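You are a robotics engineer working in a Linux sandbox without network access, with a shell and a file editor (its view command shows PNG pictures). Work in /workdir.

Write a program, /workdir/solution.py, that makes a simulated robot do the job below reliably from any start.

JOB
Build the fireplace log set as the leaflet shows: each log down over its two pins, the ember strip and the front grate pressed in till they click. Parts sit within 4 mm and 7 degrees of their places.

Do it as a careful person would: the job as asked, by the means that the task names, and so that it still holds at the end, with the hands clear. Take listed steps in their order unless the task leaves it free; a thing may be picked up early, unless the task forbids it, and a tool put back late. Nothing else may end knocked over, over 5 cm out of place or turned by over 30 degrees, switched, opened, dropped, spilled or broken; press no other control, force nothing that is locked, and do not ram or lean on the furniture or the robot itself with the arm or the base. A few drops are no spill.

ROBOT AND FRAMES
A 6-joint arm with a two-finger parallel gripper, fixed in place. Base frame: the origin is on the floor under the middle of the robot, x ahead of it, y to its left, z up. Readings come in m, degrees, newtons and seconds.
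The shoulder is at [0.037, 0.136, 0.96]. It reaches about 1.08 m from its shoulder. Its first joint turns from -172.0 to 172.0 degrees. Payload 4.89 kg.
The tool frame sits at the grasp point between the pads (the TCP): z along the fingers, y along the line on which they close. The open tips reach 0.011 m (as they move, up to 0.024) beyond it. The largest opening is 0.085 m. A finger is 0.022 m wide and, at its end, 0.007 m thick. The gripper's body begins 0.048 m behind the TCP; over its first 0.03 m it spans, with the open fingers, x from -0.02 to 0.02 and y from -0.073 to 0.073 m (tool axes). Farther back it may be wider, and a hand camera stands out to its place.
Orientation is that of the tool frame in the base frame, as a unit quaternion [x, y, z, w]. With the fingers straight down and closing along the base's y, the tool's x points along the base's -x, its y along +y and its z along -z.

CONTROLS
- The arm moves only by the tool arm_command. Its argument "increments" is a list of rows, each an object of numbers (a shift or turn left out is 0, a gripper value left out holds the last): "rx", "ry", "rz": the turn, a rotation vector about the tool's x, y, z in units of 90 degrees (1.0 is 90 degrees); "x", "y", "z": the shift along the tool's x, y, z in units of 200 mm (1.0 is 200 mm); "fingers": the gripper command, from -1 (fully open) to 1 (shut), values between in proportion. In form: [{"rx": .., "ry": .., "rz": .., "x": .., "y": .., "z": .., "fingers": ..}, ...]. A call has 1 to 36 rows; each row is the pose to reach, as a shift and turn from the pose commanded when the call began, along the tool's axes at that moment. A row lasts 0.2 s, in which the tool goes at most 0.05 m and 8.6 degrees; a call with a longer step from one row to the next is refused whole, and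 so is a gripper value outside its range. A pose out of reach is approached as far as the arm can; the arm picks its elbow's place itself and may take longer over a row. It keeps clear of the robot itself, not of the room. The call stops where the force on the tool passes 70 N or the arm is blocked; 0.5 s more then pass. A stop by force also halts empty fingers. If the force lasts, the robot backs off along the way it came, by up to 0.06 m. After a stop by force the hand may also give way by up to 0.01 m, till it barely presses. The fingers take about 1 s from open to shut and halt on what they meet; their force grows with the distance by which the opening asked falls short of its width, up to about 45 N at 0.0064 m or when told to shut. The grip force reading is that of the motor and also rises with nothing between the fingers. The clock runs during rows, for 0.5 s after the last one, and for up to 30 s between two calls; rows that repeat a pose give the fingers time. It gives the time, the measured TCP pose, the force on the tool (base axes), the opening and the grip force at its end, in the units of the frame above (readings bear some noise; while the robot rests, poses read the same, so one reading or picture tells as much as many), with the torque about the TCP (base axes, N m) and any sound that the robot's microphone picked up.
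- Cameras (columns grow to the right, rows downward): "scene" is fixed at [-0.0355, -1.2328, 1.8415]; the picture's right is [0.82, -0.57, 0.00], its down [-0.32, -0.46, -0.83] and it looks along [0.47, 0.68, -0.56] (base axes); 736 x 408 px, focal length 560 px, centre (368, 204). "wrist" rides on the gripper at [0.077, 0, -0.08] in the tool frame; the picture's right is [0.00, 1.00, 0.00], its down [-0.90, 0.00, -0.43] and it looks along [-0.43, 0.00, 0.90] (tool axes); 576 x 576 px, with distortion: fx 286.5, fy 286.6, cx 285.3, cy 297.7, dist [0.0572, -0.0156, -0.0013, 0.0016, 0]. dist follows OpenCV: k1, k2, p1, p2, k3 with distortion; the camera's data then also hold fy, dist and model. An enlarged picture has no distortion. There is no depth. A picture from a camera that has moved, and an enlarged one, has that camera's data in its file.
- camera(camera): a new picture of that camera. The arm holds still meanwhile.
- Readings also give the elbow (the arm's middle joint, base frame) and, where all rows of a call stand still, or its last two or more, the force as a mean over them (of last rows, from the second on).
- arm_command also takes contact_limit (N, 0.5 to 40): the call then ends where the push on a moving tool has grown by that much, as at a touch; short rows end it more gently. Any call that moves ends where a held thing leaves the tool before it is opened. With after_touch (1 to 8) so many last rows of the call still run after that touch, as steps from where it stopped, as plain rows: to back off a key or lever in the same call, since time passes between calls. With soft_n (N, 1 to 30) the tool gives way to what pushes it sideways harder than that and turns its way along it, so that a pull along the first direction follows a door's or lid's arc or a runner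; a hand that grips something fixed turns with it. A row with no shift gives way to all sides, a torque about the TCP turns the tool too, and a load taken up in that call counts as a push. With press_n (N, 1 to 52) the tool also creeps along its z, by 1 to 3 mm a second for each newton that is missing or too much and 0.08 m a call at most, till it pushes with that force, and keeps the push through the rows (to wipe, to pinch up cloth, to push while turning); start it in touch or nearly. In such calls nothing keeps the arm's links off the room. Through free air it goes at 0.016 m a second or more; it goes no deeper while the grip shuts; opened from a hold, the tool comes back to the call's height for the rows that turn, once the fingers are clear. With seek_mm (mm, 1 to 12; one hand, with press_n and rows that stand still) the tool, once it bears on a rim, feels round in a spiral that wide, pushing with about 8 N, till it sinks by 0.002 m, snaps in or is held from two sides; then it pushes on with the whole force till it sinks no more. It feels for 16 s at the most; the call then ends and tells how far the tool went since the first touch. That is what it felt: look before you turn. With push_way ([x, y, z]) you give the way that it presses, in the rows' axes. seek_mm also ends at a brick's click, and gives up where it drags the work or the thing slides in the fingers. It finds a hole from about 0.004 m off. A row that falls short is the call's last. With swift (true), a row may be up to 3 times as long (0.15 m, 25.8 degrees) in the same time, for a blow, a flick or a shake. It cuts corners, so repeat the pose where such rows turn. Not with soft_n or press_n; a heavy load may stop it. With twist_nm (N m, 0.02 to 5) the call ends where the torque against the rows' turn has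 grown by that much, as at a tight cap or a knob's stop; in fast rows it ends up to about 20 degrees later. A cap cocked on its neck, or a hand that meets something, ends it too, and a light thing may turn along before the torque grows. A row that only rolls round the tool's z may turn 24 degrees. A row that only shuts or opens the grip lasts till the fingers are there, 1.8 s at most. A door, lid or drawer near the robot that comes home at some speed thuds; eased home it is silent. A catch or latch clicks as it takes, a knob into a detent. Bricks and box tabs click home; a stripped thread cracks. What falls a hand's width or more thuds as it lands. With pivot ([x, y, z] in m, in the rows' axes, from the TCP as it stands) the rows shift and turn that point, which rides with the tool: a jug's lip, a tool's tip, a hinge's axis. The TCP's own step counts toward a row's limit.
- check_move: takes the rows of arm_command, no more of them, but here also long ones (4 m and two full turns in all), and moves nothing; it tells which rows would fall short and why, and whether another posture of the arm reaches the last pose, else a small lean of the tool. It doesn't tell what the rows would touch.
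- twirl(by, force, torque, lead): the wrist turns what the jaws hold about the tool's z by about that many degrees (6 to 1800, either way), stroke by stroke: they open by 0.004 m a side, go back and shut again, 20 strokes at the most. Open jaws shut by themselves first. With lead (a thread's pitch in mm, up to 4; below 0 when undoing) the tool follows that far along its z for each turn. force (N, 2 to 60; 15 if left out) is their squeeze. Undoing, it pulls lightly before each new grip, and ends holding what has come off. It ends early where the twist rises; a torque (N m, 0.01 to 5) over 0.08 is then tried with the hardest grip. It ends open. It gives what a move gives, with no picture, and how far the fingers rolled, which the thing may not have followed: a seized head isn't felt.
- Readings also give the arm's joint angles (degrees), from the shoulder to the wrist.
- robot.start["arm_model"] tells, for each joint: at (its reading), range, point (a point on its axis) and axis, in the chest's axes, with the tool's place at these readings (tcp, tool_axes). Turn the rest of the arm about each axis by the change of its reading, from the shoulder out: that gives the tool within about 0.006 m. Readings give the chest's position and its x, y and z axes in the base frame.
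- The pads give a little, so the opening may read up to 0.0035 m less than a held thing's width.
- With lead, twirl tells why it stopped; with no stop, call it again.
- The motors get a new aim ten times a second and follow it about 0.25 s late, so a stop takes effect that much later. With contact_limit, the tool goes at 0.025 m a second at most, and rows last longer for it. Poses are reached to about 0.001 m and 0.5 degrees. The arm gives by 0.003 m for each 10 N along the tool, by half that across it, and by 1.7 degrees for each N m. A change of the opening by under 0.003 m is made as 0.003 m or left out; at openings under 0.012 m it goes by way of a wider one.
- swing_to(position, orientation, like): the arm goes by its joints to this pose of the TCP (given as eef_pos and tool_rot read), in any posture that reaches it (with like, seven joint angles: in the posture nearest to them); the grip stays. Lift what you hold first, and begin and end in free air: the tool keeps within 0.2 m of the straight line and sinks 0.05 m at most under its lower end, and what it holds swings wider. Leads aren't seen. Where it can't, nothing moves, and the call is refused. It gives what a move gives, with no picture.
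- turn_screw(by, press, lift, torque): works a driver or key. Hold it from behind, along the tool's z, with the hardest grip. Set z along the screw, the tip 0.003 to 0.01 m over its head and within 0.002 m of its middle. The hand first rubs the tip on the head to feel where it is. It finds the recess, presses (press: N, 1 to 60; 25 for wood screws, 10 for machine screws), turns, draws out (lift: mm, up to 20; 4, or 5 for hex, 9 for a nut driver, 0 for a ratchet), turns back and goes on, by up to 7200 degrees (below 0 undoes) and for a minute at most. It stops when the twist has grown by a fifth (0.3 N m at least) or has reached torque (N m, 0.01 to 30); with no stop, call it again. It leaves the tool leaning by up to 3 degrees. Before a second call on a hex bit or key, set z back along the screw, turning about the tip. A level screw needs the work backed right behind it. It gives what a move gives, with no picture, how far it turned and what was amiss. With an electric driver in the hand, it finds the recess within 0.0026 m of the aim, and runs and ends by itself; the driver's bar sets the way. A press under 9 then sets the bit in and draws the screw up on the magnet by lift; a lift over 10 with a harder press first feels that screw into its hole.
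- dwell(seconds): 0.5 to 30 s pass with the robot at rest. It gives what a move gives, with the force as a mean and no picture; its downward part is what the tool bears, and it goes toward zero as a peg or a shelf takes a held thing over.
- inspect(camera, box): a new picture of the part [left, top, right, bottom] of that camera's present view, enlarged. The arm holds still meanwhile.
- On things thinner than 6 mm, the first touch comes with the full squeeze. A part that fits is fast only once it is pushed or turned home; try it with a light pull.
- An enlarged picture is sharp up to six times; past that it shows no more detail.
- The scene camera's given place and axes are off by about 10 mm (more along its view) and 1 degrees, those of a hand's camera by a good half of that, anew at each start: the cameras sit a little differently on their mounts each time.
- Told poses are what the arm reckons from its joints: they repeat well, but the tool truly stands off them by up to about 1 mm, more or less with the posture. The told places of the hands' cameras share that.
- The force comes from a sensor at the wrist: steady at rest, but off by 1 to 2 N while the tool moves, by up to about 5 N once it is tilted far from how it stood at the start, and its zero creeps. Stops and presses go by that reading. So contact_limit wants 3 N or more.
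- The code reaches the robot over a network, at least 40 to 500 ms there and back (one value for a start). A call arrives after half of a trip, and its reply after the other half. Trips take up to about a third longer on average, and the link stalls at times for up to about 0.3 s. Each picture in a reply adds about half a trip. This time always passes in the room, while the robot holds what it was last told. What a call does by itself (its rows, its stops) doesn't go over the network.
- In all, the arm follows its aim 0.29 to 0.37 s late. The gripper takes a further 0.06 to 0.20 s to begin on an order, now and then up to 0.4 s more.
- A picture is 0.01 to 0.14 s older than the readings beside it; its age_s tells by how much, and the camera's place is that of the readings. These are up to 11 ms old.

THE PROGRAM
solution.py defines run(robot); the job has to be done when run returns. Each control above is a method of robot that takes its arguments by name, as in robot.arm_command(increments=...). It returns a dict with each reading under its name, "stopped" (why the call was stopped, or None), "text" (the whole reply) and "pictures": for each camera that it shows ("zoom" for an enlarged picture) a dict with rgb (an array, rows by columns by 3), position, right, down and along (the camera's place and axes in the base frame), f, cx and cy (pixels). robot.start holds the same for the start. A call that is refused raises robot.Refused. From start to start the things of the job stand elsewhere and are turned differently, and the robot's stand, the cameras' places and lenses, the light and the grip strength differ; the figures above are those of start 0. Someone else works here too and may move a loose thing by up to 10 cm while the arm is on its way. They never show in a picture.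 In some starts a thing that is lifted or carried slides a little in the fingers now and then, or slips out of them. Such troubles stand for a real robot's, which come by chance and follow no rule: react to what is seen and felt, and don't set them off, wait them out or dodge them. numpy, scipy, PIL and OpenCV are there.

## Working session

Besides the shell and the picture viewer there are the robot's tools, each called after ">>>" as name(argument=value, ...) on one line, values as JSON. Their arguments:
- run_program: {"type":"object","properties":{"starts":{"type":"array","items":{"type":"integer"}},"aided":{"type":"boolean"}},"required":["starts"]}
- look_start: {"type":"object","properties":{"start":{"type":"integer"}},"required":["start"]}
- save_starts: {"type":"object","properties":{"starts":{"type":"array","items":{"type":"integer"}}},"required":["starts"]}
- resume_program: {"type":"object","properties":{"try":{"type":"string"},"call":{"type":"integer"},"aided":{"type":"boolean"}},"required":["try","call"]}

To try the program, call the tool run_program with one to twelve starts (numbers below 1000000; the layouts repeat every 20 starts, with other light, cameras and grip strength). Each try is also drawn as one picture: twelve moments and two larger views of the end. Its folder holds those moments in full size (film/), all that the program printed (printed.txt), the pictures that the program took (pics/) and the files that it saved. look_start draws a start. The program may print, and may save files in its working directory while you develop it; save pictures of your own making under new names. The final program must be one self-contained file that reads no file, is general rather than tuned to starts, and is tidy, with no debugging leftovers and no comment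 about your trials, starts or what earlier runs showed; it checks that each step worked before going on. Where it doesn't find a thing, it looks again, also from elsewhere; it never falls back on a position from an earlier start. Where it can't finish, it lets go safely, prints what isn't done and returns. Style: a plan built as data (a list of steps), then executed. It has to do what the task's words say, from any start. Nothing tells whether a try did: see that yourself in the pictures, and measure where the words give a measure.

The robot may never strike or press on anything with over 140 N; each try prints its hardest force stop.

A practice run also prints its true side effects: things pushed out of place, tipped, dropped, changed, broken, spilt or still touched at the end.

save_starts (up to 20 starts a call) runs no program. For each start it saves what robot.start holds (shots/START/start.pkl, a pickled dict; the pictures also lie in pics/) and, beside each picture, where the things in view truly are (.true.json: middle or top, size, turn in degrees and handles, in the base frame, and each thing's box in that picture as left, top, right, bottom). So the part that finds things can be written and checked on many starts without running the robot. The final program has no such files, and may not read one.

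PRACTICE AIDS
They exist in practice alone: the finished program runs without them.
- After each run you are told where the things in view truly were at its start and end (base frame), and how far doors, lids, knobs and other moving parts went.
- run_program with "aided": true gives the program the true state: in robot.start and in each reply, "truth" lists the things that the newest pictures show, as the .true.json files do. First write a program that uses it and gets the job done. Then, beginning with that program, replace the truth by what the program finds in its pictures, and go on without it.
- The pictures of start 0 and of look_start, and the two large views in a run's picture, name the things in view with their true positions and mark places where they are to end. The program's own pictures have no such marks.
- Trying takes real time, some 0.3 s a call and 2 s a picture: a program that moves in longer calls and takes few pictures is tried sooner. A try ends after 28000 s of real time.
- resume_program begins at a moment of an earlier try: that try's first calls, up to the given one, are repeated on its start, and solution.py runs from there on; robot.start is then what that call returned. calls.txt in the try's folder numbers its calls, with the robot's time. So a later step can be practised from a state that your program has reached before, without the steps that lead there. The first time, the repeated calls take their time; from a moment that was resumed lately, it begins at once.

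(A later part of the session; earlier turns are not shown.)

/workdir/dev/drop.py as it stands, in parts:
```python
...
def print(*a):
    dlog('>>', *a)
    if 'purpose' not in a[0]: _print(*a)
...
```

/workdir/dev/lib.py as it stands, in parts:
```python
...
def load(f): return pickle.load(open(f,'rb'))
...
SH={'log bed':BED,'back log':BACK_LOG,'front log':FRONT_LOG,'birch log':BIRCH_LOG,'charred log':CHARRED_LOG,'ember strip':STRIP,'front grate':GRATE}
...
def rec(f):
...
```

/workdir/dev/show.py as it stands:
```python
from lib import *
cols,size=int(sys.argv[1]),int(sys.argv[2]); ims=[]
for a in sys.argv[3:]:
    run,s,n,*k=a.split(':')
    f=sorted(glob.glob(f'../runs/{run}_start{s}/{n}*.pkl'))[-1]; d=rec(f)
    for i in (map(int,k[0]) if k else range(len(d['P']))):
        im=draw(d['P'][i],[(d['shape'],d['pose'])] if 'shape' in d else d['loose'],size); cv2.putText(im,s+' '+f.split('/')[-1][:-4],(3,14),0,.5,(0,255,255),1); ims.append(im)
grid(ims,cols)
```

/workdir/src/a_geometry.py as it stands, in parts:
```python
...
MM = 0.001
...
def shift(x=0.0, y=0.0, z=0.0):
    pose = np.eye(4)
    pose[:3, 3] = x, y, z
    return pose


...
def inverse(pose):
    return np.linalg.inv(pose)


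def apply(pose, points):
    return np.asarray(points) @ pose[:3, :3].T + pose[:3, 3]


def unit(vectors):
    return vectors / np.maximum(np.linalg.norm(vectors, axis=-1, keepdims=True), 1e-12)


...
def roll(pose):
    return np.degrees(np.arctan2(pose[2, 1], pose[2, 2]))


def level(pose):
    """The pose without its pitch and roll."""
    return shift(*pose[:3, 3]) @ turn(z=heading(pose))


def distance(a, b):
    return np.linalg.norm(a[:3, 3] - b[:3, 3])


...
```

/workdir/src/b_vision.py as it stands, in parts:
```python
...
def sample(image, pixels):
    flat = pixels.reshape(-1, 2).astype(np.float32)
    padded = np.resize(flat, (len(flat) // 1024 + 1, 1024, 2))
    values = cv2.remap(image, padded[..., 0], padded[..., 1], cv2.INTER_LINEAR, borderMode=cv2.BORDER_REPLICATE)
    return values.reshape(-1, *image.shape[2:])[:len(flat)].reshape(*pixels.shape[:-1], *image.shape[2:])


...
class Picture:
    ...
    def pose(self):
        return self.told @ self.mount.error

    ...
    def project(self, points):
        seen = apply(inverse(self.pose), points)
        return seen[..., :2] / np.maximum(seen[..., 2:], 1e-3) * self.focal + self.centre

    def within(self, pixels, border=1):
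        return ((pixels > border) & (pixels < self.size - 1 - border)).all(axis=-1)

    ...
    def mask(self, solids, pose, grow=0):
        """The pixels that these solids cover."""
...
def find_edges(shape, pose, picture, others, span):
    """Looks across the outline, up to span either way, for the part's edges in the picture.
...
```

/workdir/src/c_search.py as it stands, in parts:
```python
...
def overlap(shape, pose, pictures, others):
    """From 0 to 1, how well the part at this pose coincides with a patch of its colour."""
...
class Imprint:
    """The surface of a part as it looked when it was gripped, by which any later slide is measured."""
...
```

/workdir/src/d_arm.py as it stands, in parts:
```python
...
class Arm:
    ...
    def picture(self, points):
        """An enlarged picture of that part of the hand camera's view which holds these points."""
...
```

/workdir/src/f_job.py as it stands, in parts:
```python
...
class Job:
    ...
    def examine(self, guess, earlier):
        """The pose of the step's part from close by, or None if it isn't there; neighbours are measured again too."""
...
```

```bash
cd /workdir && sed -n 1,95p runs/032_start234/dev.txt | cut -c1-190
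```

```text
24 47s found log bed 0.83 [-0. -0.  0.] h0.0 p-0.0 r0.0 
29 58s bed log bed 0.78 [ 0.3 -0.   0. ] h-0.0 p-0.0 r0.0 
29 survey ember s 0,-121 r180 ; charred 285,-29 r0 ; front l -255,80 r-0 ; front l -265,-75 r-1 ; front g 355,1 r-0 ; back lo -387,-3 r1 ; birch l 215,30 r-1
35 72s examine ember strip 1.92 [   0.3 -122.    -9.9] h0.0 p-0.0 r-0.0 
38 82s last ember strip 1.95 [   0.6 -121.9   -9.9] h0.0 p-0.0 r-0.0 
43 92s grasp ember strip 0.00 [   0.3 -122.    -9.9] h0.0 p-0.0 r-0.0 
45 96s held ember strip 0.90 [   0.4 -122.    19.4] h0.1 p-0.1 r-0.1 slid [ 0. -0.  0.] [-0.1 -0.   0. ] w20.2
49 103s held ember strip 0.61 [-0.1  9.7 30.3] h0.1 p0.1 r3.6 slid [-0.   0.   0.4] [ 3.7  0.2 -0. ] w20.2
49 103s bed log bed 0.97 [-0.2  0.2  0. ] h0.1 p0.0 r-0.0 
51   left 1.8 F [-0.1  0.2 -0.6] T [-2.9 -6.1  0. ] [-0.5  9.5  4.2] h0.1 p2.1 r-0.2
59   feel 5.0 F [0.3 0.2 1.1] tool [-0.  10.4 42.8] h0.2 p0.1 r0.2 w 0.0
60   left -1.9 F [-0.6 -0.7  4.2] T [-2.9 -3.1  2. ] 
61   left -1.9 F [-0.7 -1.7  8.2] T [-8.1  5.8  1. ] 
62   left -1.8 F [-1.1 -3.  11.9] T [-5.2  6.9  0. ] 
63   left -1.8 F [-1.3 -3.9 15.8] T [-11.3  14.7  -1. ] 
64   left -1.7 F [-1.3 -5.  19.7] T [-12.5  22.7   2. ] 
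65   left -1.7 F [-1.8 -6.  23.5] T [-16.6  26.6   2. ] 
66   left -1.7 F [-2.1 -7.4 27.1] T [-16.7  29.6   0. ] 
67   left -1.6 F [-2.6 -8.1 31. ] T [-22.7  32.5   2. ] 
68   left -1.6 F [-2.7 -9.3 34.6] T [-23.9  41.5   4. ] 
69   left -1.5 F [ -3.1 -10.6  38.3] T [-23.   45.5   5. ] 
70   left -1.5 F [-1.8 -9.  42.1] T [-23.   45.5   4. ] 
71   left -1.5 F [ -2.  -10.   45.6] T [-24.2  51.5   3. ] 
72   left -1.4 F [ -2.3 -11.1  49.3] T [-26.2  52.4   6. ] 
73   left -1.4 F [ -2.5 -12.3  53.2] T [-26.4  60.4   6. ] 
74   left -1.3 F [ -2.5 -13.5  56.8] T [-28.5  67.4   7. ] 
75   left -1.2 F [ -3.  -14.4  60.6] T [-34.6  71.2   5. ] 
81   feel 6.5 F [0.6 0.  0.8] tool [-20.2   9.9  44.3] h0.1 p0.1 r-0.0 w 0.0
82   left -3.5 F [-0.1 -0.3  4.2] T [-10.1   4.8   0. ] 
83   left -3.4 F [-0.2 -1.4  7.9] T [-12.3  11.7   2. ] 
84   left -3.4 F [-0.4 -2.3 11.6] T [-16.3  14.6   1. ] 
85   left -3.3 F [-0.8 -3.6 15.6] T [-15.4  18.7   1. ] 
86   left -3.3 F [-0.8 -4.9 19.3] T [-16.6  26.6  -1. ] 
87   left -3.2 F [-1.1 -5.8 23.1] T [-20.7  31.5   1. ] 
88   left -3.2 F [-1.2 -6.8 27.1] T [-23.9  38.5   0. ] 
89   left -3.2 F [-1.5 -8.1 30.9] T [-23.9  41.5   0. ] 
90   left -3.1 F [-2.  -8.9 34.9] T [-28.   42.4   3. ] 
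91   left -3.1 F [-0.5 -7.5 38.3] T [-26.   45.4   3. ] 
92   left -3.0 F [-0.6 -8.6 41.7] T [-26.1  49.4   3. ] 
93   left -2.9 F [-0.9 -9.4 45.8] T [-30.2  53.3   3. ] 
94   left -2.9 F [ -1.2 -10.5  49.6] T [-31.3  58.3   5. ] 
95   left -2.8 F [ -1.4 -11.6  53.3] T [-34.4  62.2   4. ] 
96   left -2.8 F [ -1.4 -12.7  56.9] T [-37.6  69.2   4. ] 
97   left -2.8 F [ -1.5 -13.3  59. ] T [-36.6  72.2   8. ] 
103   feel 3.8 F [0.2 0.1 0.7] tool [19.9 10.3 41.6] h0.2 p0.1 r-0.1 w 0.0
104   left -0.7 F [ 0.1 -0.6  4.2] T [-7.2  6.8  1. ] 
105   left -0.6 F [-0.2 -1.8  7.7] T [-8.3 11.8  2. ] 
106   left -0.6 F [-0.1 -3.3 11.8] T [-3.4 18.9  3. ] 
107   left -0.5 F [-0.7 -4.3 15.7] T [-7.5 20.8  2. ] 
108   left -0.4 F [-0.9 -5.2 19.6] T [-12.6  25.7   3. ] 
109   left -0.4 F [-1.1 -6.3 23.3] T [-14.7  32.7   5. ] 
110   left -0.3 F [-1.4 -7.4 27.1] T [-14.8  34.7   6. ] 
111   left -0.3 F [-1.9 -8.6 30.9] T [-15.8  36.7   4. ] 
112   left -0.0 F [-0.7 -7.7 34.3] T [-9.8 36.8  6. ] 
113   left -0.0 F [-0.9 -8.6 38.1] T [-10.   41.8   6. ] 
114   left -0.0 F [-1.3 -9.3 41.7] T [-16.   44.6   8. ] 
115   left 0.1 F [ -1.5 -10.5  45.5] T [-15.1  49.7   7. ] 
116   left 0.1 F [ -1.6 -11.5  49.7] T [-17.3  55.6   8. ] 
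117   left -0.0 F [ -1.9 -12.   51.6] T [-17.3  56.6   9. ] 
118   left 0.1 F [ -2.1 -13.   55.2] T [-19.4  61.6   9. ] 
119   left 0.1 F [ -2.2 -14.2  59.1] T [-19.6  68.6  11. ] 
>> ember strip: it doesn't sit in its place
129 250s bed log bed 0.70 [ 0.7  4.6 -0. ] h0.0 p0.0 r-0.0 
129 survey ember s -97,10 r8 ; charred 285,-32 r-3 ; front l -256,77 r-0 ; front l -266,-78 r-1 ; front g 355,-1 r-0 ; back lo -387,-5 r-1 ; birch l 215,28 r-0
135 267s examine ember strip 1.79 [-94.1   9.6   9.6] h0.2 p4.8 r2.0 
138 279s last ember strip 1.93 [-94.7  10.2   9.6] h-180.0 p-4.8 r-2.0 
143 289s grasp ember strip 0.00 [-94.1   9.6   9.6] h-179.8 p-4.8 r-2.0 
145 293s held ember strip 0.89 [-94.3   9.   39. ] h-179.8 p-4.8 r-2.0 slid [0. 0. 0.] [ 0. -0.  0.] w20.2
145 293s lay ember strip 0.00 [-100.8 -114.5  -10. ] h180.0 p0.0 r0.0 
149   feel 12.6 F [0.7 0.4 1.2] tool [ -89.9 -114.3   16.5] h179.9 p9.6 r-0.2 w 20.2
157 320s bed log bed 0.78 [ 0.4 -0.1 -0. ] h-0.1 p-0.0 r0.0 
157 survey ember s -102,-114 r-3 ; charred 284,-33 r0 ; front l -255,77 r-0 ; front l -266,-78 r-1 ; front g 355,-2 r-0 ; back lo -387,-5 r-1 ; birch l 215,27 r-0
163 337s examine ember strip 1.91 [-102.2 -114.7  -10. ] h-0.2 p-0.0 r-0.0 
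166 345s last ember strip 1.95 [-101.7 -114.7  -10. ] h-0.3 p-0.0 r-0.0 
171 356s grasp ember strip 0.00 [-102.2 -114.7  -10. ] h-0.2 p-0.0 r-0.0 
173 360s held ember strip 0.89 [-102.1 -114.8   20.2] h-0.1 p0.0 r-0.1 slid [-0.  0. -0.] [-0.   0.   0.2] w20.2
177 367s held ember strip 0.82 [ 0.2 10.3 29.8] h-0.1 p0.0 r-0.1 slid [ 0. -0.  0.] [ 0.  0. -0.] w20.2
177 367s bed log bed 0.98 [-0.1  0.3 -0. ] h0.0 p0.0 r-0.0 
179   left 1.4 F [-0.8  0.2  2.4] T [-8.  -2.2  1. ] [-0.1  9.9  2.4] h0.1 p0.0 r-0.1
187   feel 4.2 F [0.3 0.7 1. ] tool [ 0.  10.3 42. ] h0.3 p-0.1 r-0.1 w 0.0
188   left -1.1 F [-0.7 -0.2  4.3] T [-2.9 -4.1  0. ] 
189   left -1.0 F [-1.3 -1.5  7.9] T [-3.8 -7.1  3. ] 
190   left -1.0 F [-1.1 -2.8 11.8] T [-7.  -1.2  7. ] 
191   left -0.9 F [-1.3 -4.1 16.1] T [-11.    0.8   5. ] 
   call 192 397.7 ['heard: snap']
192   left -0.1 F [-1.7 -5.8 18.2] T [-16.1   6.6   4. ] 
198 412s bed log bed 0.72 [ 0.4 -0.   0. ] h-0.1 p-0.0 r0.0 
198 survey charred 284,-32 r1 ; front l -255,77 r-0 ; front g 355,-1 r-0 ; front l -265,-78 r-0 ; back lo -387,-5 r0 ; birch l 215,27 r-1
204 427s examine back log 1.61 [-387.4   -5.7   -0. ] h82.3 p0.0 r-0.4 
207 433s last back log 1.81 [-387.5   -5.9   -0. ] h82.3 p0.0 r-0.4 
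212 444s grasp back log 0.00 [-387.4   -5.7   -0. ] h82.3 p0.0 r-0.4 
214 447s held back log 0.83 [-387.4   -6.    29.4] h82.4 p0.1 r-0.5 slid [-0. -0.  0.] [-0.1  0.1  0.1] w48.2
217 454s held back log 0.46 [10.  48.5 99.8] h0.2 p-0.1 r0.0 slid [0. 0. 0.] [ 0.  0. -0.] w48.2
217 454s bed log bed 0.97 [-0.2  0.5  0. ] h-0.0 p-0.0 r-0.0 
220   left -0.9 F [-0.5  0.2 -2.2] T [-2.9 -6.1  2. ] [10.1 48.6 21.1] h0.1 p0.1 r-0.3
```

```bash
cd /workdir/dev && python3 show.py 3 520 032:234:043 032:234:045 032:234:049 032:234:135; sed -n 44,58p ../runs/032_start234/calls.txt | cut -c1-100
```

```text
44 95.8 s arm_command
45 96.1 s inspect
46 98.7 s arm_command
47 101.0 s arm_command
48 103.0 s arm_command
49 103.3 s inspect
50 105.8 s arm_command
51 109.0 s arm_command
52 110.7 s arm_command
53 113.2 s arm_command
54 115.1 s arm_command
55 116.7 s arm_command
56 118.3 s arm_command
57 120.1 s arm_command
58 122.8 s arm_command
```

View /workdir/pics/m.png

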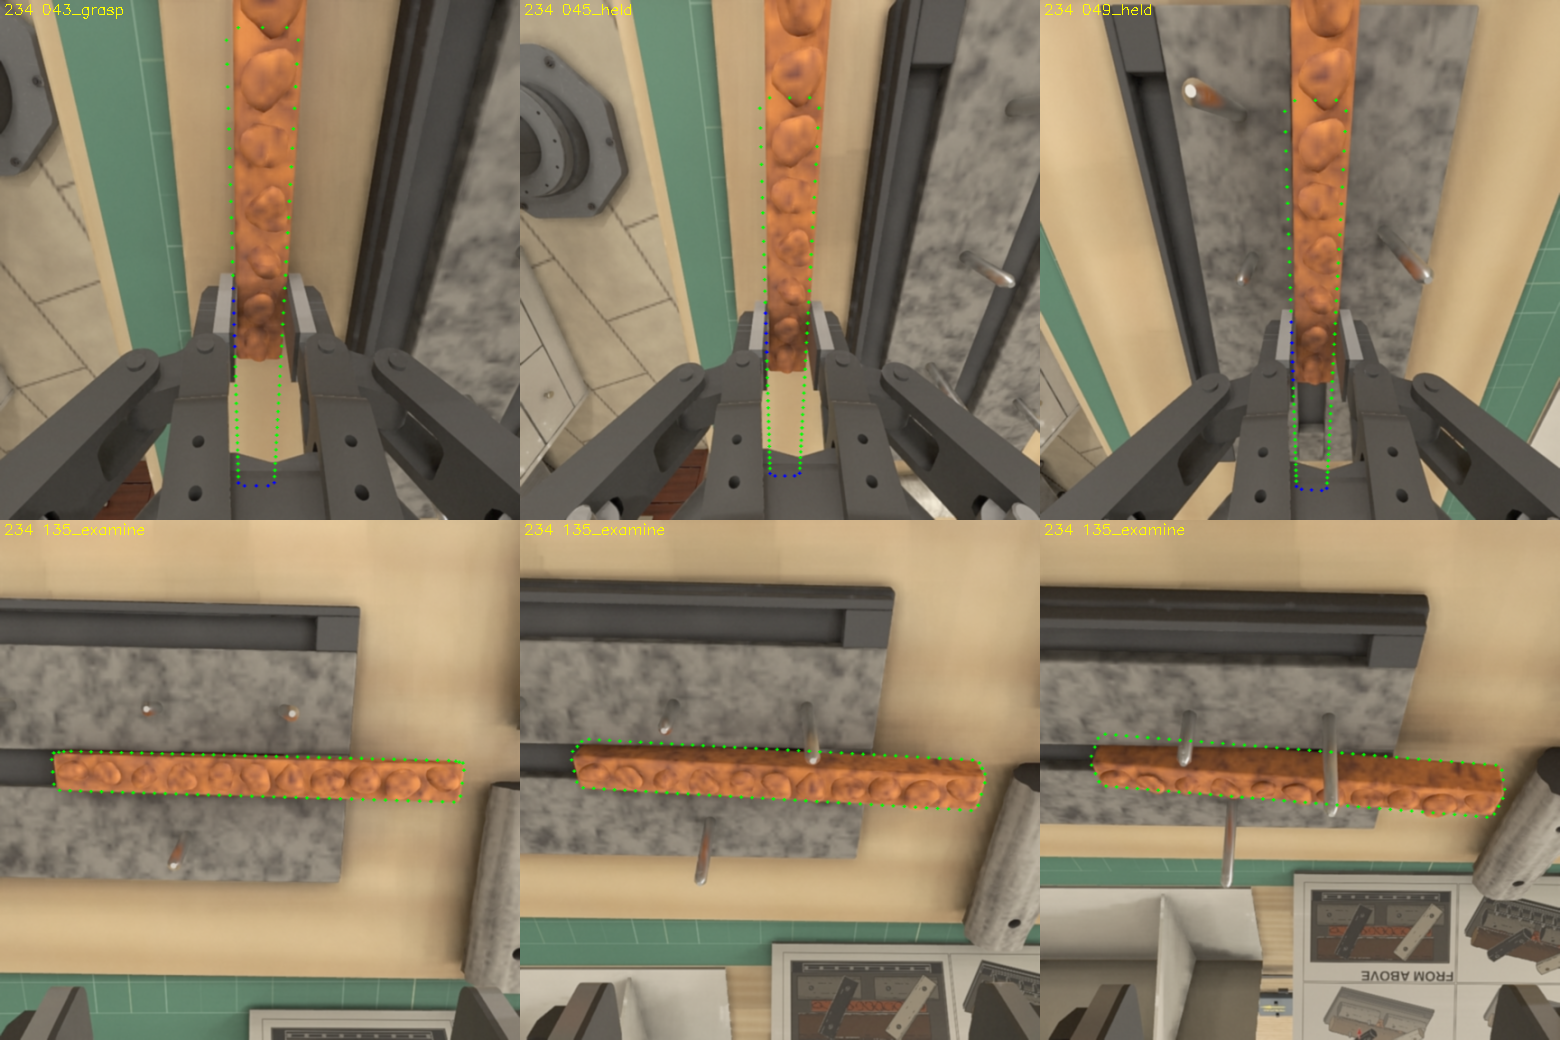

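```bash
cd /workdir/dev && cat > t31.py <<'E'
from lib import *
from multiprocessing import Pool
S=np.r_[-110:-20:6,-20:21:2,26:111:6]
def one(f):
    d=rec(f); sh=d['shape']; o=d['built']+d['loose']; p=d['P'][0]
    ov=np.array([overlap(sh,d['pose']@shift(s*MM),[p],o) for s in S])
    return f[8:-10],d['name'],ov,roll(d['pose'])
fs=sorted(glob.glob('../runs/029_*/*grasp.pkl')+glob.glob('../runs/03[12]_*/*grasp.pkl'))
R=Pool(8).map(one,fs); pickle.dump((S,R),open('/tmp/ov.pkl','wb'))
i0=list(S).index(0)
for name in SH:
    rs=[r for r in R if r[1]==name]
    if not rs: continue
    O=np.array([r[2] for r in rs]); best_=S[O.argmax(1)]; gain=O.max(1)-O[:,i0]
    print(name,len(rs),'ov0',np.percentile(O[:,i0],[0,10,50]),'best',np.percentile(best_,[0,10,50,90,100]),'gain',np.percentile(gain,[50,90,100]))
    for s in (-26,-12,-6,6,12,26): print('     shift',s,'loss',np.percentile(O.max(1)-O[:,list(S).index(s)],[0,10,50]))
    print('    ',[(r[0],int(b),round(float(g),2),round(r[3])) for r,b,g in zip(rs,best_,gain) if abs(b)>4])
E
nproc; time python3 t31.py
```

```text
2
back log 37 ov0 [0.78 0.83 0.89] best [-62.  -62.  -38.   18.8  68. ] gain [0.01 0.02 0.03]
     shift -26 loss [0.   0.   0.01]
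     shift -12 loss [0.   0.   0.01]
     shift -6 loss [0.   0.   0.01]
     shift 6 loss [0.   0.   0.01]
     shift 12 loss [0.   0.   0.01]
     shift 26 loss [0.   0.   0.04]
     [('029_start200/096', -44, 0.02, 0), ('029_start204/083', 16, 0.0, 0), ('029_start206/085', -62, 0.01, 1), ('029_start207/086', -32, 0.0, 0), ('029_start212/116', 14, 0.0, 1), ('029_start213/116', 16, 0.0, 0), ('029_start215/112', 16, 0.0, 1), ('029_start219/086', -56, 0.02, -1), ('029_start219/111', -56, 0.02, -1), ('031_start109/130', -32, 0.02, 0), ('031_start110/162', 12, 0.0, 1), ('031_start110/188', 16, 0.0, 0), ('031_start114/138', -62, 0.01, 0), ('031_start114/161', -62, 0.0, -53), ('031_start114/189', -62, 0.0, -1), ('031_start116/134', -38, 0.02, -1), ('031_start116/157', -38, 0.02, -89), ('031_start116/185', -38, 0.02, -51), ('031_start116/213', -38, 0.02, 0), ('031_start117/154', -50, 0.02, 1), ('031_start117/177', -56, 0.03, 0), ('031_start117/205', -56, 0.03, 0), ('031_start120/098', 68, 0.01, 1), ('031_start120/124', 26, 0.0, 0), ('032_start221/108', -44, 0.02, 0), ('032_start222/078', -50, 0.02, -1), ('032_start223/075', 20, 0.0, 0), ('032_start225/075', -44, 0.02, -1), ('032_start228/084', -38, 0.01, 1), ('032_start229/083', 14, 0.0, -1), ('032_start230/085', -44, 0.02, 0), ('032_start231/086', -50, 0.02, 0), ('032_start234/212', -62, 0.0, 0), ('032_start236/087', -50, 0.02, -1), ('032_start236/120', -50, 0.02, 0), ('032_start237/083', 26, 0.0, 0), ('032_start238/086', 18, 0.0, 0)]
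front log 75 ov0 [0.   0.58 0.65] best [-68.    2.8   8.  110.  110. ] gain [0.03 0.09 0.11]
     shift -26 loss [0.   0.13 0.15]
     shift -12 loss [0.   0.11 0.13]
     shift -6 loss [0.   0.07 0.09]
     shift 6 loss [0.   0.   0.01]
     shift 12 loss [0.   0.02 0.05]
     shift 26 loss [0.   0.08 0.11]
     [('029_start200/131', 6, 0.03, 0), ('029_start200/166', 8, 0.05, -1), ('029_start204/118', 6, 0.04, 0), ('029_start204/153', 8, 0.04, 1), ('029_start206/138', -38, 0.01, -1), ('029_start206/173', 8, 0.05, -1), ('029_start207/121', 110, 0.04, 0), ('029_start207/145', 110, 0.09, 49), ('029_start207/173', 110, 0.1, 0), ('029_start212/151', 10, 0.04, 0), ('029_start212/186', 110, 0.08, 0), ('029_start213/151', 110, 0.07, -1), ('029_start213/186', 110, 0.04, 0), ('029_start215/147', 8, 0.05, -1), ('029_start215/182', 6, 0.03, 0), ('029_start219/146', 6, 0.04, -1), ('029_start219/181', 6, 0.03, 0), ('031_start110/241', -62, 0.03, 1), ('031_start110/264', -62, 0.05, -3), ('031_start110/300', 8, 0.04, 0), ('031_start110/326', 8, 0.03, -48), ('031_start110/354', 8, 0.04, 1), ('031_start114/224', 8, 0.04, -1), ('031_start114/283', 8, 0.03, 0), ('031_start114/306', 110, 0.03, -47), ('031_start114/334', 6, 0.02, 1), ('031_start116/248', 6, 0.03, 0), ('031_start116/271', -68, 0.01, -24), ('031_start116/307', 110, 0.09, -1), ('031_start116/330', 6, 0.03, 2), ('031_start116/358', 6, 0.03, 0), ('031_start117/322', 110, 0.0, 178), ('031_start120/182', 104, 0.1, 168), ('031_start120/330', 6, 0.04, -1), ('031_start120/365', 6, 0.03, 0), ('031_start120/388', -68, 0.11, 135), ('032_start221/143', 110, 0.03, 0), ('032_start221/179', 6, 0.03, -1), ('032_start222/113', 6, 0.03, -1), ('032_start222/148', 6, 0.03, 0), ('032_start223/110', 110, 0.04, -1), ('032_start223/163', 6, 0.03, 0),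 ('032_start225/111', 8, 0.03, 0), ('032_start225/135', 8, 0.03, 0), ('032_start225/170', 10, 0.06, -1), ('032_start228/119', 110, 0.11, 0), ('032_start228/154', 6, 0.02, 1), ('032_start229/118', 110, 0.09, -1), ('032_start229/153', 10, 0.04, 0), ('032_start230/120', 110, 0.06, 0), ('032_start230/173', 110, 0.11, 0), ('032_start231/121', 8, 0.05, -1), ('032_start231/156', 6, 0.03, 0), ('032_start234/247', 8, 0.04, -1), ('032_start234/282', 8, 0.03, 0), ('032_start236/155', 110, 0.08, 0), ('032_start236/190', 8, 0.03, 0), ('032_start237/118', 110, 0.08, 0), ('032_start238/121', 110, 0.07, 0), ('032_start238/156', 8, 0.03, 0)]
birch log 32 ov0 [0.32 0.37 0.45] best [-104. -104.  -86.  110.  110.] gain [0.07 0.12 0.27]
     shift -26 loss [0.08 0.12 0.15]
     shift -12 loss [0.1  0.11 0.13]
     shift -6 loss [0.06 0.08 0.11]
     shift 6 loss [0.01 0.03 0.09]
     shift 12 loss [0.04 0.08 0.13]
     shift 26 loss [0.08 0.15 0.2 ]
     [('029_start200/201', -80, 0.09, 0), ('029_start204/188', 110, 0.06, 0), ('029_start206/208', -98, 0.04, 0), ('029_start207/243', -74, 0.15, 1), ('029_start212/221', 110, 0.03, 0), ('029_start213/221', 110, 0.08, 1), ('029_start215/217', -98, 0.05, 0), ('029_start219/216', -98, 0.05, 0), ('031_start110/411', -92, 0.05, 0), ('031_start110/439', -80, 0.05, 1), ('031_start114/369', 110, 0.04, 0), ('031_start114/391', -104, 0.05, 0), ('031_start116/417', 80, 0.27, 1), ('031_start116/439', -104, 0.07, 1), ('031_start116/467', -98, 0.08, 1), ('031_start120/507', -98, 0.1, 0), ('031_start120/529', -104, 0.12, 0), ('031_start120/557', -98, 0.12, 0), ('032_start221/214', 110, 0.11, 0), ('032_start222/183', -98, 0.07, 0), ('032_start223/198', -104, 0.08, 0), ('032_start225/205', -98, 0.03, 0), ('032_start228/189', 110, 0.09, 0), ('032_start229/188', 110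, 0.09, 0), ('032_start230/208', -104, 0.08, 0), ('032_start231/191', -98, 0.05, 0), ('032_start234/317', -92, 0.03, 0), ('032_start236/225', 110, 0.05, 0), ('032_start237/294', 110, 0.09, 1), ('032_start238/191', 110, 0.09, 0)]
charred log 37 ov0 [0.88 0.92 0.93] best [0. 0. 0. 2. 4.] gain [0.   0.01 0.02]
     shift -26 loss [0.04 0.14 0.17]
     shift -12 loss [0.07 0.13 0.15]
     shift -6 loss [0.04 0.08 0.08]
     shift 6 loss [0.   0.01 0.07]
     shift 12 loss [0.03 0.07 0.1 ]
     shift 26 loss [0.04 0.12 0.14]
     []
ember strip 43 ov0 [0.68 0.9  0.94] best [-98.   0.   0.   2.   2.] gain [0.   0.01 0.19]
     shift -26 loss [0.   0.05 0.06]
     shift -12 loss [0.   0.04 0.06]
     shift -6 loss [0.   0.04 0.06]
     shift 6 loss [0.   0.02 0.03]
     shift 12 loss [0.   0.02 0.04]
     shift 26 loss [0.01 0.03 0.06]
     [('031_start117/066', -98, 0.01, -41), ('032_start234/043', -98, 0.19, 0)]
front grate 32 ov0 [0.63 0.82 0.86] best [-38.   0.   0.   0.  92.] gain [0.   0.   0.08]
     shift -26 loss [0.   0.05 0.09]
     shift -12 loss [0.   0.04 0.08]
     shift -6 loss [0.   0.03 0.06]
     shift 6 loss [0.   0.03 0.04]
     shift 12 loss [0.   0.04 0.05]
     shift 26 loss [0.   0.04 0.06]
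     [('029_start204/254', -38, 0.0, 98), ('029_start204/287', 92, 0.08, -98), ('029_start207/309', -38, 0.01, 98), ('032_start225/271', -6, 0.0, 98)]
real	0m28.602s
user	0m53.269s
sys	0m1.306s
```

```bash
cd /workdir/dev && cat > t32.py <<'E'
from lib import *
from multiprocessing import Pool
S=np.arange(-111,112,1.5)
def tex(picture, grain, reach):
    tone, blur = np.log(picture.rgb.mean(axis=2) + 0.05), grain * picture.focal / reach
    return cv2.GaussianBlur(tone, (0, 0), blur) - cv2.GaussianBlur(tone, (0, 0), 3 * blur)
def one(f):
    d=rec(f); sh=d['shape']; p=d['P'][0]; pose=d['pose']
    ex=[g for g in sorted(glob.glob(f[:f.rindex('/')]+'/*examine.pkl')) if g<f][-1]
    e=rec(ex); q=max(e['P'],key=lambda q: unit(q.eye-pose[:3,3])[2])
    im=Imprint(sh,pose,q); out=[]
    hand=p.mask(p.hand,p.tool,8).astype(np.float32)
    for grain in (1.3*MM,.8*MM):
        pat=sample(tex(q,grain,distance(q.pose,pose)),q.project(apply(pose,im.points))); T=tex(p,grain,.12)
        row=[]
        for s in S:
            c=[]
            for y in (-1,0,1):
                px=p.project(apply(level(pose)@shift(0,y*MM)@inverse(level(pose))@pose@shift(s*MM),im.points)); seen=p.within(px)&(sample(hand,px)<.5)
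                c.append(np.corrcoef(pat[seen],sample(T,px[seen]))[0,1] if seen.sum()>50 else 0)
            row.append(max(c))
        out.append(row)
    return f[8:-10],d['name'],np.array(out),roll(d['pose']),len(im.points)
fs=sorted(glob.glob('../runs/029_*/*grasp.pkl')+glob.glob('../runs/03[12]_*/*grasp.pkl'))
R=Pool(2).map(one,fs); pickle.dump((S,R),open('/tmp/tx.pkl','wb'))
for k in (0,1):
  for name in SH:
    rs=[r for r in R if r[1]==name]
    if not rs: continue
    O=np.array([r[2][k] for r in rs]); near=O[:,abs(S)<=3].max(1); far=O[:,abs(S)>5].max(1); m=near-far
    print(k,name,len(rs),rs[0][4],'near',np.percentile(near,[0,10,50]),'far',np.percentile(far,[50,100]),'margin',np.percentile(m,[0,10,50]),[(r[0][4:],round(float(x),2),round(r[3])) for r,x in zip(rs,m) if x<0][:8])
E
time python3 t32.py
```

```text
0 back log 37 1586 near [0.27 0.51 0.66] far [0.31 0.45] margin [-0.05  0.18  0.34] [('start116/185', -0.05, -51)]
0 front log 75 2286 near [0.58 0.72 0.82] far [0.64 0.85] margin [-0.    0.09  0.17] [('start206/138', -0.0, -1)]
0 birch log 32 1585 near [0.45 0.8  0.85] far [0.83 0.91] margin [-0.17 -0.01  0.02] [('start110/439', -0.0, 1), ('start114/419', -0.05, 0), ('start116/417', -0.17, 1), ('start116/467', -0.03, 1), ('start230/208', -0.0, 0), ('start234/317', -0.01, 0), ('start237/294', -0.01, 1)]
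0 charred log 37 1613 near [0.15 0.73 0.77] far [0.61 0.84] margin [-0.16  0.03  0.14] [('start120/612', -0.16, 90)]
0 ember strip 43 798 near [0.13 0.31 0.38] far [0.24 0.69] margin [-0.56  0.05  0.16] [('start212/072', -0.03, 0), ('start109/089', -0.03, 0), ('start110/123', -0.03, 0), ('start234/043', -0.56, 0)]
0 front grate 32 607 near [0.06 0.09 0.25] far [0.43 0.6 ] margin [-0.43 -0.28 -0.16] [('start200/267', -0.16, 0), ('start204/254', -0.16, 98), ('start204/287', -0.06, -98), ('start204/315', -0.19, 0), ('start206/274', -0.08, 0), ('start207/309', -0.04, 98), ('start207/337', -0.01, 98), ('start207/365', -0.26, 0)]
1 back log 37 1586 near [0.23 0.48 0.58] far [0.28 0.47] margin [-0.24  0.11  0.28] [('start116/185', -0.24, -51)]
1 front log 75 2286 near [0.59 0.68 0.77] far [0.58 0.78] margin [0.01 0.07 0.17] []
1 birch log 32 1585 near [0.5  0.76 0.82] far [0.72 0.84] margin [-0.09 -0.01  0.09] [('start114/419', -0.03, 0), ('start116/417', -0.09, 1), ('start116/467', -0.02, 1), ('start237/294', -0.02, 1)]
1 charred log 37 1613 near [0.16 0.7  0.74] far [0.57 0.77] margin [-0.04  0.06  0.17] [('start120/612', -0.04, 90)]
1 ember strip 43 798 near [0.1  0.28 0.34] far [0.22 0.61] margin [-0.51  0.04  0.14] [('start212/072', -0.02, 0), ('start109/089', -0.05, 0), ('start110/123', -0.02, 0), ('start234/043', -0.51, 0)]
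1 front grate 32 607 near [0.06 0.13 0.24] far [0.44 0.64] margin [-0.47 -0.31 -0.13] [('start200/267', -0.13, 0), ('start204/254', -0.13, 98), ('start204/287', -0.08, -98), ('start204/315', -0.26, 0), ('start206/274', -0.11, 0), ('start207/309', -0.13, 98), ('start207/337', -0.01, 98), ('start207/365', -0.29, 0)]
real	0m44.343s
user	1m21.527s
sys	0m3.218s
```

```bash
cd /workdir/dev && cat > t33.py <<'E'
from lib import *
from multiprocessing import Pool
S=[0,-6,6,-12,12,-22,22,-45,45,-80,80]
def cross(sh,pose,p,o,span=3):
    pts,planes,w=find_edges(sh,pose,p,o,span*MM)
    seen=inverse(p.pose)@pose
    c=np.abs(planes@seen[:3,0])>.3
    return (np.minimum(w[c],1).sum()/(c.sum()+1e-9), c.sum())
def one(f):
    d=rec(f); sh=d['shape']; p=d['P'][0]; pose=d['pose']; o=d['built']+d['loose']
    return f[8:-4],d['name'],np.array([cross(sh,pose@shift(s*MM),p,o) for s in S]),roll(pose)
for tag in ('grasp','last'):
  fs=sorted(glob.glob(f'../runs/029_*/*{tag}.pkl')+glob.glob(f'../runs/03[12]_*/*{tag}.pkl'))
  R=Pool(2).map(one,fs)
  for name in SH:
    rs=[r for r in R if r[1]==name]
    if not rs: continue
    O=np.array([r[2][:,0] for r in rs]); N=np.array([r[2][0,1] for r in rs])
    print(tag,name,len(rs),'n',np.percentile(N,[0,10,50]),'zero',np.percentile(O[:,0],[0,5,10,50]),'off50',np.median(O[:,1:],0),'off90',np.percentile(O[:,1:],90),[(r[0][9:-5],round(float(r[2][0,0]),2),round(r[3])) for r in sorted(rs,key=lambda r:r[2][0,0])[:4]])
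E
time python3 t33.py
```

```text
grasp back log 37 n [ 0.  19.6 20. ] zero [0.   0.67 0.83 0.96] off50 [0.66 0.45 0.27 0.34 0.27 0.33 0.24 0.15 0.17 0.16] off90 0.5580900037695077 [('116/157_', 0.0, -89), ('114/161_', 0.67, -53), ('116/185_', 0.67, -51), ('114/189_', 0.82, -1)]
grasp front log 75 n [18.  31.8 42. ] zero [0.18 0.4  0.59 0.65] off50 [0.38 0.46 0.3  0.3  0.29 0.32 0.2  0.21 0.22 0.29] off90 0.4349819211273108 [('117/322_', 0.18, 178), ('120/182_', 0.24, 168), ('120/210_', 0.39, 136), ('120/235_', 0.39, 136)]
grasp birch log 32 n [26.  32.1 34. ] zero [0.69 0.72 0.73 0.8 ] off50 [0.5  0.38 0.41 0.32 0.38 0.43 0.34 0.29 0.23 0.45] off90 0.49330693144999077 [('110/411_', 0.69, 0), ('116/417_', 0.71, 1), ('110/439_', 0.73, 1), ('212/221_', 0.73, 0)]
grasp charred log 37 n [10. 14. 34.] zero [0.37 0.79 0.79 0.85] off50 [0.48 0.33 0.26 0.29 0.5  0.27 0.28 0.21 0.67 0.64] off90 0.6507122454514281 [('120/612_', 0.37, 90), ('120/668_', 0.78, 180), ('213/254_', 0.79, 0), ('238/224_', 0.79, 0)]
grasp ember strip 43 n [3. 3. 6.] zero [0.19 0.47 0.52 0.79] off50 [0.44 0.32 0.22 0.13 0.21 0.29 0.17 0.51 0.25 0.15] off90 0.5169585875765393 [('234/043_', 0.19, 0), ('219/043_', 0.46, 0), ('117/043_', 0.47, 0), ('117/094_', 0.47, 0)]
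grasp front grate 32 n [0. 3. 7.] zero [0.   0.   0.46 0.55] off50 [0.25 0.14 0.4  0.09 0.08 0.26 0.08 0.35 0.13 0.06] off90 0.3920506278107971 [('204/254_', 0.0, 98), ('207/309_', 0.0, 98), ('225/271_', 0.0, 98), ('219/282_', 0.46, 0)]
last back log 49 n [10. 28. 28.] zero [0.2  0.51 0.73 0.82] off50 [0.39 0.28 0.19 0.18 0.18 0.16 0.16 0.14 0.13 0.21] off90 0.3348281373779119 [('200/073', 0.2, 0), ('117/131', 0.31, 1), ('116/152', 0.45, -89), ('116/180', 0.6, -51)]
last front log 83 n [22.  24.2 42. ] zero [0.06 0.17 0.37 0.68] off50 [0.24 0.37 0.25 0.24 0.27 0.25 0.19 0.24 0.2  0.27] off90 0.3401384570039142 [('206/115', 0.06, -2), ('223/140', 0.07, 0), ('120/307', 0.09, 0), ('230/150', 0.1, 0)]
last birch log 33 n [33. 34. 34.] zero [0.75 0.8  0.81 0.85] off50 [0.24 0.23 0.33 0.23 0.32 0.34 0.26 0.36 0.2  0.35] off90 0.37072852785229726 [('116/412', 0.75, 1), ('212/216', 0.8, 0), ('110/406', 0.81, 0), ('206/203', 0.81, 0)]
last charred log 37 n [10. 15. 36.] zero [0.31 0.78 0.8  0.86] off50 [0.26 0.26 0.24 0.24 0.46 0.22 0.22 0.16 0.66 0.63] off90 0.6357213662968811 [('120/607', 0.31, 90), ('212/249', 0.76, -1), ('229/216', 0.79, 0), ('120/635', 0.8, 179)]
last ember strip 43 n [6. 6. 6.] zero [0.73 0.74 0.77 0.81] off50 [0.23 0.19 0.18 0.07 0.18 0.3  0.16 0.5  0.22 0.18] off90 0.43045759378193194 [('116/038', 0.73, 0), ('117/061', 0.74, -41), ('109/084', 0.74, 0), ('225/029', 0.77, 0)]
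last front grate 32 n [5. 8. 8.] zero [0.3  0.35 0.37 0.46] off50 [0.24 0.11 0.13 0.06 0.12 0.21 0.09 0.27 0.07 0.09] off90 0.28651412852983743 [('204/310', 0.3, 0), ('213/282', 0.34, 0), ('234/378', 0.36, 0), ('206/269', 0.36, 0)]
real	0m16.391s
user	0m29.063s
sys	0m0.510s
```

```bash
cd /workdir/dev && cat > t34.py <<'E'
from lib import *
from multiprocessing import Pool
S=np.arange(-130,131,2)
def one(f):
    d=rec(f); sh=d['shape']; p=d['P'][0]; pose=d['pose']; o=d['built']+d['loose']
    m=hole_contrast if len(sh.holes) else overlap
    return f[8:-4],d['name'],np.array([m(sh,pose@shift(s*MM),[p],o) for s in S]),roll(pose)
fs=sorted(glob.glob(f'../runs/029_*/*grasp.pkl')+glob.glob(f'../runs/03[12]_*/*grasp.pkl'))
R=Pool(2).map(one,fs); pickle.dump((S,R),open('/tmp/hc.pkl','wb'))
for name in SH:
    rs=[r for r in R if r[1]==name and abs(r[3])<20]
    if not rs: continue
    O=np.array([r[2] for r in rs]); near=lambda s:O[:,abs(S-s)<=2].max(1)
    print(name,len(rs),'near',np.percentile(near(0),[0,10,50]),'nominal ratio',np.percentile(near(0)/O.max(1),[0,3,10,50]))
    print('    off ratio 50%',np.array([np.median(near(s)/O.max(1)) for s in (-90,-60,-40,-24,-12,-8,8,12,24,40,60,90)]))
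    print('    off ratio 90%',np.array([np.percentile(near(s)/O.max(1),90) for s in (-90,-60,-40,-24,-12,-8,8,12,24,40,60,90)]))
E
time python3 t34.py
```

```text
back log 34 near [0.64 0.74 0.97] nominal ratio [0.7  0.71 0.73 0.83]
    off ratio 50% [-0.04 -0.05  0.    0.   -0.01  0.08 -0.04 -0.03 -0.02 -0.04 -0.03  0.  ]
    off ratio 90% [ 0.02 -0.03  0.01  0.01 -0.    0.27 -0.01 -0.    0.01  0.02 -0.02  0.01]
front log 62 near [1.17 1.31 1.52] nominal ratio [0.85 0.94 0.98 1.  ]
    off ratio 50% [-0.01 -0.04 -0.03 -0.05 -0.03  0.06 -0.01 -0.01 -0.04 -0.05 -0.02  0.01]
    off ratio 90% [ 0.   -0.02 -0.02 -0.03 -0.01  0.21  0.01  0.   -0.02 -0.03  0.    0.03]
birch log 32 near [0.89 1.07 1.24] nominal ratio [0.84 0.84 0.9  1.  ]
    off ratio 50% [ 0.98 -0.06 -0.06 -0.05 -0.01  0.03 -0.05 -0.04 -0.03 -0.03 -0.01  0.69]
    off ratio 90% [ 1.   -0.04 -0.02 -0.02 -0.    0.2  -0.03 -0.02 -0.   -0.01  0.01  0.73]
charred log 26 near [1.03 1.06 1.21] nominal ratio [0.87 0.88 0.9  0.95]
    off ratio 50% [-0.03 -0.03 -0.05  0.06 -0.04  0.1  -0.05 -0.03 -0.06 -0.05 -0.01  0.01]
    off ratio 90% [ 0.   -0.01 -0.03  0.14 -0.03  0.21 -0.04 -0.02 -0.05 -0.03  0.01  0.02]
ember strip 37 near [0.69 0.9  0.94] nominal ratio [0.79 1.   1.   1.  ]
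    off ratio 50% [0.91 0.92 0.93 0.93 0.93 0.94 0.97 0.96 0.94 0.93 0.91 0.88]
    off ratio 90% [0.93 0.93 0.94 0.94 0.95 0.95 0.97 0.97 0.96 0.95 0.94 0.92]
front grate 24 near [0.82 0.85 0.87] nominal ratio [1. 1. 1. 1.]
    off ratio 50% [0.86 0.88 0.9  0.9  0.91 0.93 0.96 0.95 0.94 0.92 0.88 0.8 ]
    off ratio 90% [0.88 0.9  0.91 0.91 0.92 0.94 0.96 0.96 0.95 0.93 0.9  0.84]
real	0m43.410s
user	1m20.635s
sys	0m0.634s
```

```bash
cd /workdir/dev && python3 - <<'E'
import pickle,numpy as np
S,R=pickle.load(open('/tmp/hc.pkl','rb'))
g=sorted(((round(float(r[2].max()-r[2][abs(S)<=4].max()),3),r[1],r[0],round(r[3])) for r in R),reverse=True)
print([x for x in g if 'log' in x[1]][:8]); print([x for x in g if 'log' not in x[1]][:8])
E
cd ..; sed -n '/examine back log/,+14p' runs/032_start236/dev.txt | head -14 | cut -c1-170; echo; sed -n '/^177 /,+22p' runs/032_start237/dev.txt | head -24| cut -c1-170; echo; sed -n '/examine front grate/,$p' runs/032_start228/dev.txt | cut -c1-170; cd dev; python3 show.py 4 450 032:236:087 032:236:089 032:236:092_held 032:236:123 032:228:252 032:228:254 032:228:257 032:237:177
```

```text
[(0.395, 'back log', '031_start120/124_grasp', 0), (0.394, 'back log', '029_start207/086_grasp', 0), (0.37, 'back log', '032_start230/085_grasp', 0), (0.354, 'back log', '029_start204/083_grasp', 0), (0.349, 'back log', '032_start222/078_grasp', -1), (0.344, 'back log', '031_start117/154_grasp', 1), (0.327, 'front log', '029_start206/138_grasp', -1), (0.31, 'back log', '031_start117/205_grasp', 0)]
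[(0.19, 'front grate', '029_start204/287_grasp', -98), (0.178, 'ember strip', '032_start234/043_grasp', 0), (0.021, 'front grate', '029_start215/288_grasp', -98), (0.007, 'front grate', '032_start225/299_grasp', 98), (0.006, 'ember strip', '031_start117/066_grasp', -41), (0.005, 'front grate', '029_start207/309_grasp', 98), (0.002, 'front grate', '032_start225/271_grasp', 98), (0.002, 'front grate', '029_start204/254_grasp', 98)]
79 141s examine back log 1.60 [-390.9   -4.5    0.4] h94.5 p0.0 r-0.7 
82 146s last back log 1.75 [-391.1   -4.8    0.4] h94.5 p0.0 r-0.7 
87 155s grasp back log 0.00 [-390.9   -4.5    0.4] h94.5 p0.0 r-0.7 
89 157s held back log 0.82 [-391.6   -4.4   29.7] h94.5 p-0.1 r-0.7 slid [0. 0. 0.] [ 0.  -0.1 -0. ] w48.4
92 164s held back log 0.31 [ 10.1  46.8 100.9] h-0.1 p-0.2 r0.4 slid [0. 0. 0.] [ 0. -0.  0.] w48.4
>> back log: it has shifted in the fingers
92 164s lay back log 0.00 [   0. -120.    0.] h-0.0 p0.0 r-0.0 
95   feel 12.1 F [-0.3 -0.6 -2.7] tool [  -0.6 -120.9   14.4] h-0.0 p0.4 r0.2 w 48.4
106 190s bed log bed 0.71 [ 0.3  0.4 -0. ] h-0.0 p-0.0 r-0.0 
106 survey back lo -1,-117 r-6 ; charred 283,-17 r-1 ; front l -265,-75 r-1 ; front l -255,80 r-0 ; front g 355,0 r-0 ; birch l 215,30 r0
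112 203s examine back log 1.62 [   0.3 -120.9    0.1] h-0.1 p0.0 r-0.3 
115 213s last back log 1.82 [  -0.5 -120.5    0.1] h-0.1 p0.0 r-0.3 
120 222s grasp back log 0.00 [   0.3 -120.9    0.1] h-0.1 p0.0 r-0.3 
122 225s held back log 0.69 [   0.6 -121.    29.5] h-0.1 p0.1 r-0.3 slid [-0. -0. -0.] [-0.1  0.1 -0. ] w48.4

177 338s held front log 0.72 [ 76.1 -23.5  96. ] h-0.0 p0.2 r-0.2 slid [ 0.8 -0.  -4. ] [-0.1  0.4 -0. ] w44.3
177 338s bed log bed 0.87 [-0.2 -0.2 -0. ] h-0.4 p-0.0 r-0.0 
179   left 59.1 F [ 0.7 -1.1  0.5] T [8.6 9.4 3. ] [ 74.8 -25.9  77.6] h0.1 p0.5 r-0.1
180   left 58.6 F [ 0.9 -0.3  1. ] T [3.5 6.8 2. ] [ 75.  -25.8  77.1] h0.3 p1.0 r0.0
180   left 57.1 F [ 0.9 -0.3  1. ] T [3.5 6.8 2. ] [ 75.  -25.8  77.1] h0.3 p1.0 r0.0
183 349s held front log 0.73 [ 74.9 -24.   99.6] h-0.2 p0.6 r-0.2 slid [0.1 0.  0. ] [-0.1  0.8 -0. ] w44.3
183 349s bed log bed 0.79 [-0.2  0.1 -0. ] h-0.3 p-0.0 r-0.0 
185   left 58.8 F [0.8 0.1 0.3] T [0.4 6.  1. ] [ 76.8 -23.9  77.2] h-0.2 p0.4 r0.2
186   left 58.3 F [ 0.7 -0.2  0.2] T [5.3 4.7 1. ] [ 76.7 -23.8  76.7] h-0.0 p0.9 r0.2
186   left 56.8 F [ 0.7 -0.2  0.2] T [5.3 4.7 1. ] [ 76.7 -23.8  76.7] h-0.0 p0.9 r0.2
189 360s held front log 0.71 [ 74.2 -23.6 100.7] h0.0 p1.8 r-0.4 slid [-1.2  0.   1.2] [-0.1  1.9 -0. ] w44.3
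189 360s bed log bed 0.93 [-0.4  0.3 -0. ] h-0.2 p-0.0 r-0.0 
191   left 58.7 F [ 0.9 -0.6  0. ] T [11.6  8.2  2. ] [ 73.7 -23.6  79.2] h0.1 p0.4 r0.0
192   left 58.4 F [ 1.1 -0.6 -0.1] T [12.6  9.2  3. ] [ 73.8 -23.6  78.9] h0.2 p0.8 r0.1
192   left 56.9 F [ 1.1 -0.6 -0.1] T [12.6  9.2  3. ] [ 73.8 -23.6  78.9] h0.2 p0.8 r0.1
195 371s held front log 0.68 [ 74.4 -23.9  99.8] h0.2 p0.7 r0.4 slid [-0.2 -0.   0.3] [ 0.2  0.7 -0. ] w44.3
195 371s bed log bed 0.86 [-0.3  0.3 -0. ] h-0.4 p-0.0 r-0.0 
197   left 59.0 F [ 1.  -0.8  0.5] T [9.6 8.4 3. ] [ 74.8 -23.9  79.5] h0.8 p0.2 r-0.1
198   left 57.6 F [ 0.6 -0.2 -0.1] T [6.3 4.6 2. ] [ 75.  -24.   78.1] h0.9 p0.6 r-0.2
199   left 56.9 F [ 0.9 -0.7  0.4] T [11.4  5.3  1. ] [ 75.4 -23.9  77.4] h1.0 p1.1 r0.0
199   left 55.4 F [ 0.9 -0.7  0.4] T [11.4  5.3  1. ] [ 75.4 -23.9  77.4] h1.0 p1.1 r0.0
202 383s held front log 0.66 [ 74.4 -23.3 100.5] h-0.0 p2.5 r-0.2 slid [0.2 0.  0.3] [-0.1  2.5 -0. ] w44.3
202 383s bed log bed 0.92 [-0.2  0.3 -0. ] h-0.2 p-0.0 r-0.0 

247 458s examine front grate 1.58 [357.4  -0.5 -12.4] h90.0 p-0.0 r0.0 
250 462s last front grate 1.89 [356.6  -0.5 -12.4] h90.0 p-0.0 r0.0 
255 471s grasp front grate 0.00 [357.4  -0.5 -12.4] h90.0 p-0.0 r0.0 
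257 474s held front grate 0.88 [357.7  -3.5   1.6] h90.0 p1.0 r0.5 slid [ -2.9   0.2 -15.3] [ 0.5  0.9 -0. ] w6.7
261 482s held front grate 0.80 [  -0.  -108.3   27. ] h-0.2 p-0.6 r0.3 slid [ 0.1 -0.  -0.3] [ 0.3 -0.5  0. ] w6.7
261 482s bed log bed 0.82 [ 1.4 -0.1 -0. ] h0.0 p-0.0 r0.0 
273   left 0.8 F [ 0.6 -0.2  3.3] T [-0.8 12.  -1. ] [  2.1 -63.5  -0.5] h-0.1 p0.0 r-0.0
281   feel 6.4 F [-0.2 -0.7  1.8] tool [-15.1 -62.6  58.7] h89.9 p-0.0 r-0.1 w 0.0
282   left -3.4 F [ 0.4 -1.1  5.4] T [0.1 8.  0. ] 
283   left -3.3 F [-0.2 -2.1  9.6] T [-2.9  8.   2. ] 
284   left -3.2 F [-0.6 -3.1 13.6] T [-7.9 11.1  5. ] 
285   left -3.1 F [-1.1 -4.2 18. ] T [-9.9 11.1  0. ] 
   call 286 530.0 ['heard: snap']
286   left -2.1 F [-2.3 -6.4 20.2] T [-8.9  8.1  1. ] 
>> The log set is built.
cpu 63Traceback (most recent call last):
  File "/workdir/dev/show.py", line 5, in <module>
    f=sorted(glob.glob(f'../runs/{run}_start{s}/{n}*.pkl'))[-1]; d=rec(f)
      ~~~~~~~~~~~~~~~~~~~~~~~~~~~~~~~~~~~~~~~~~~~~~~~~~~~~~^^^^
IndexError: list index out of range
```

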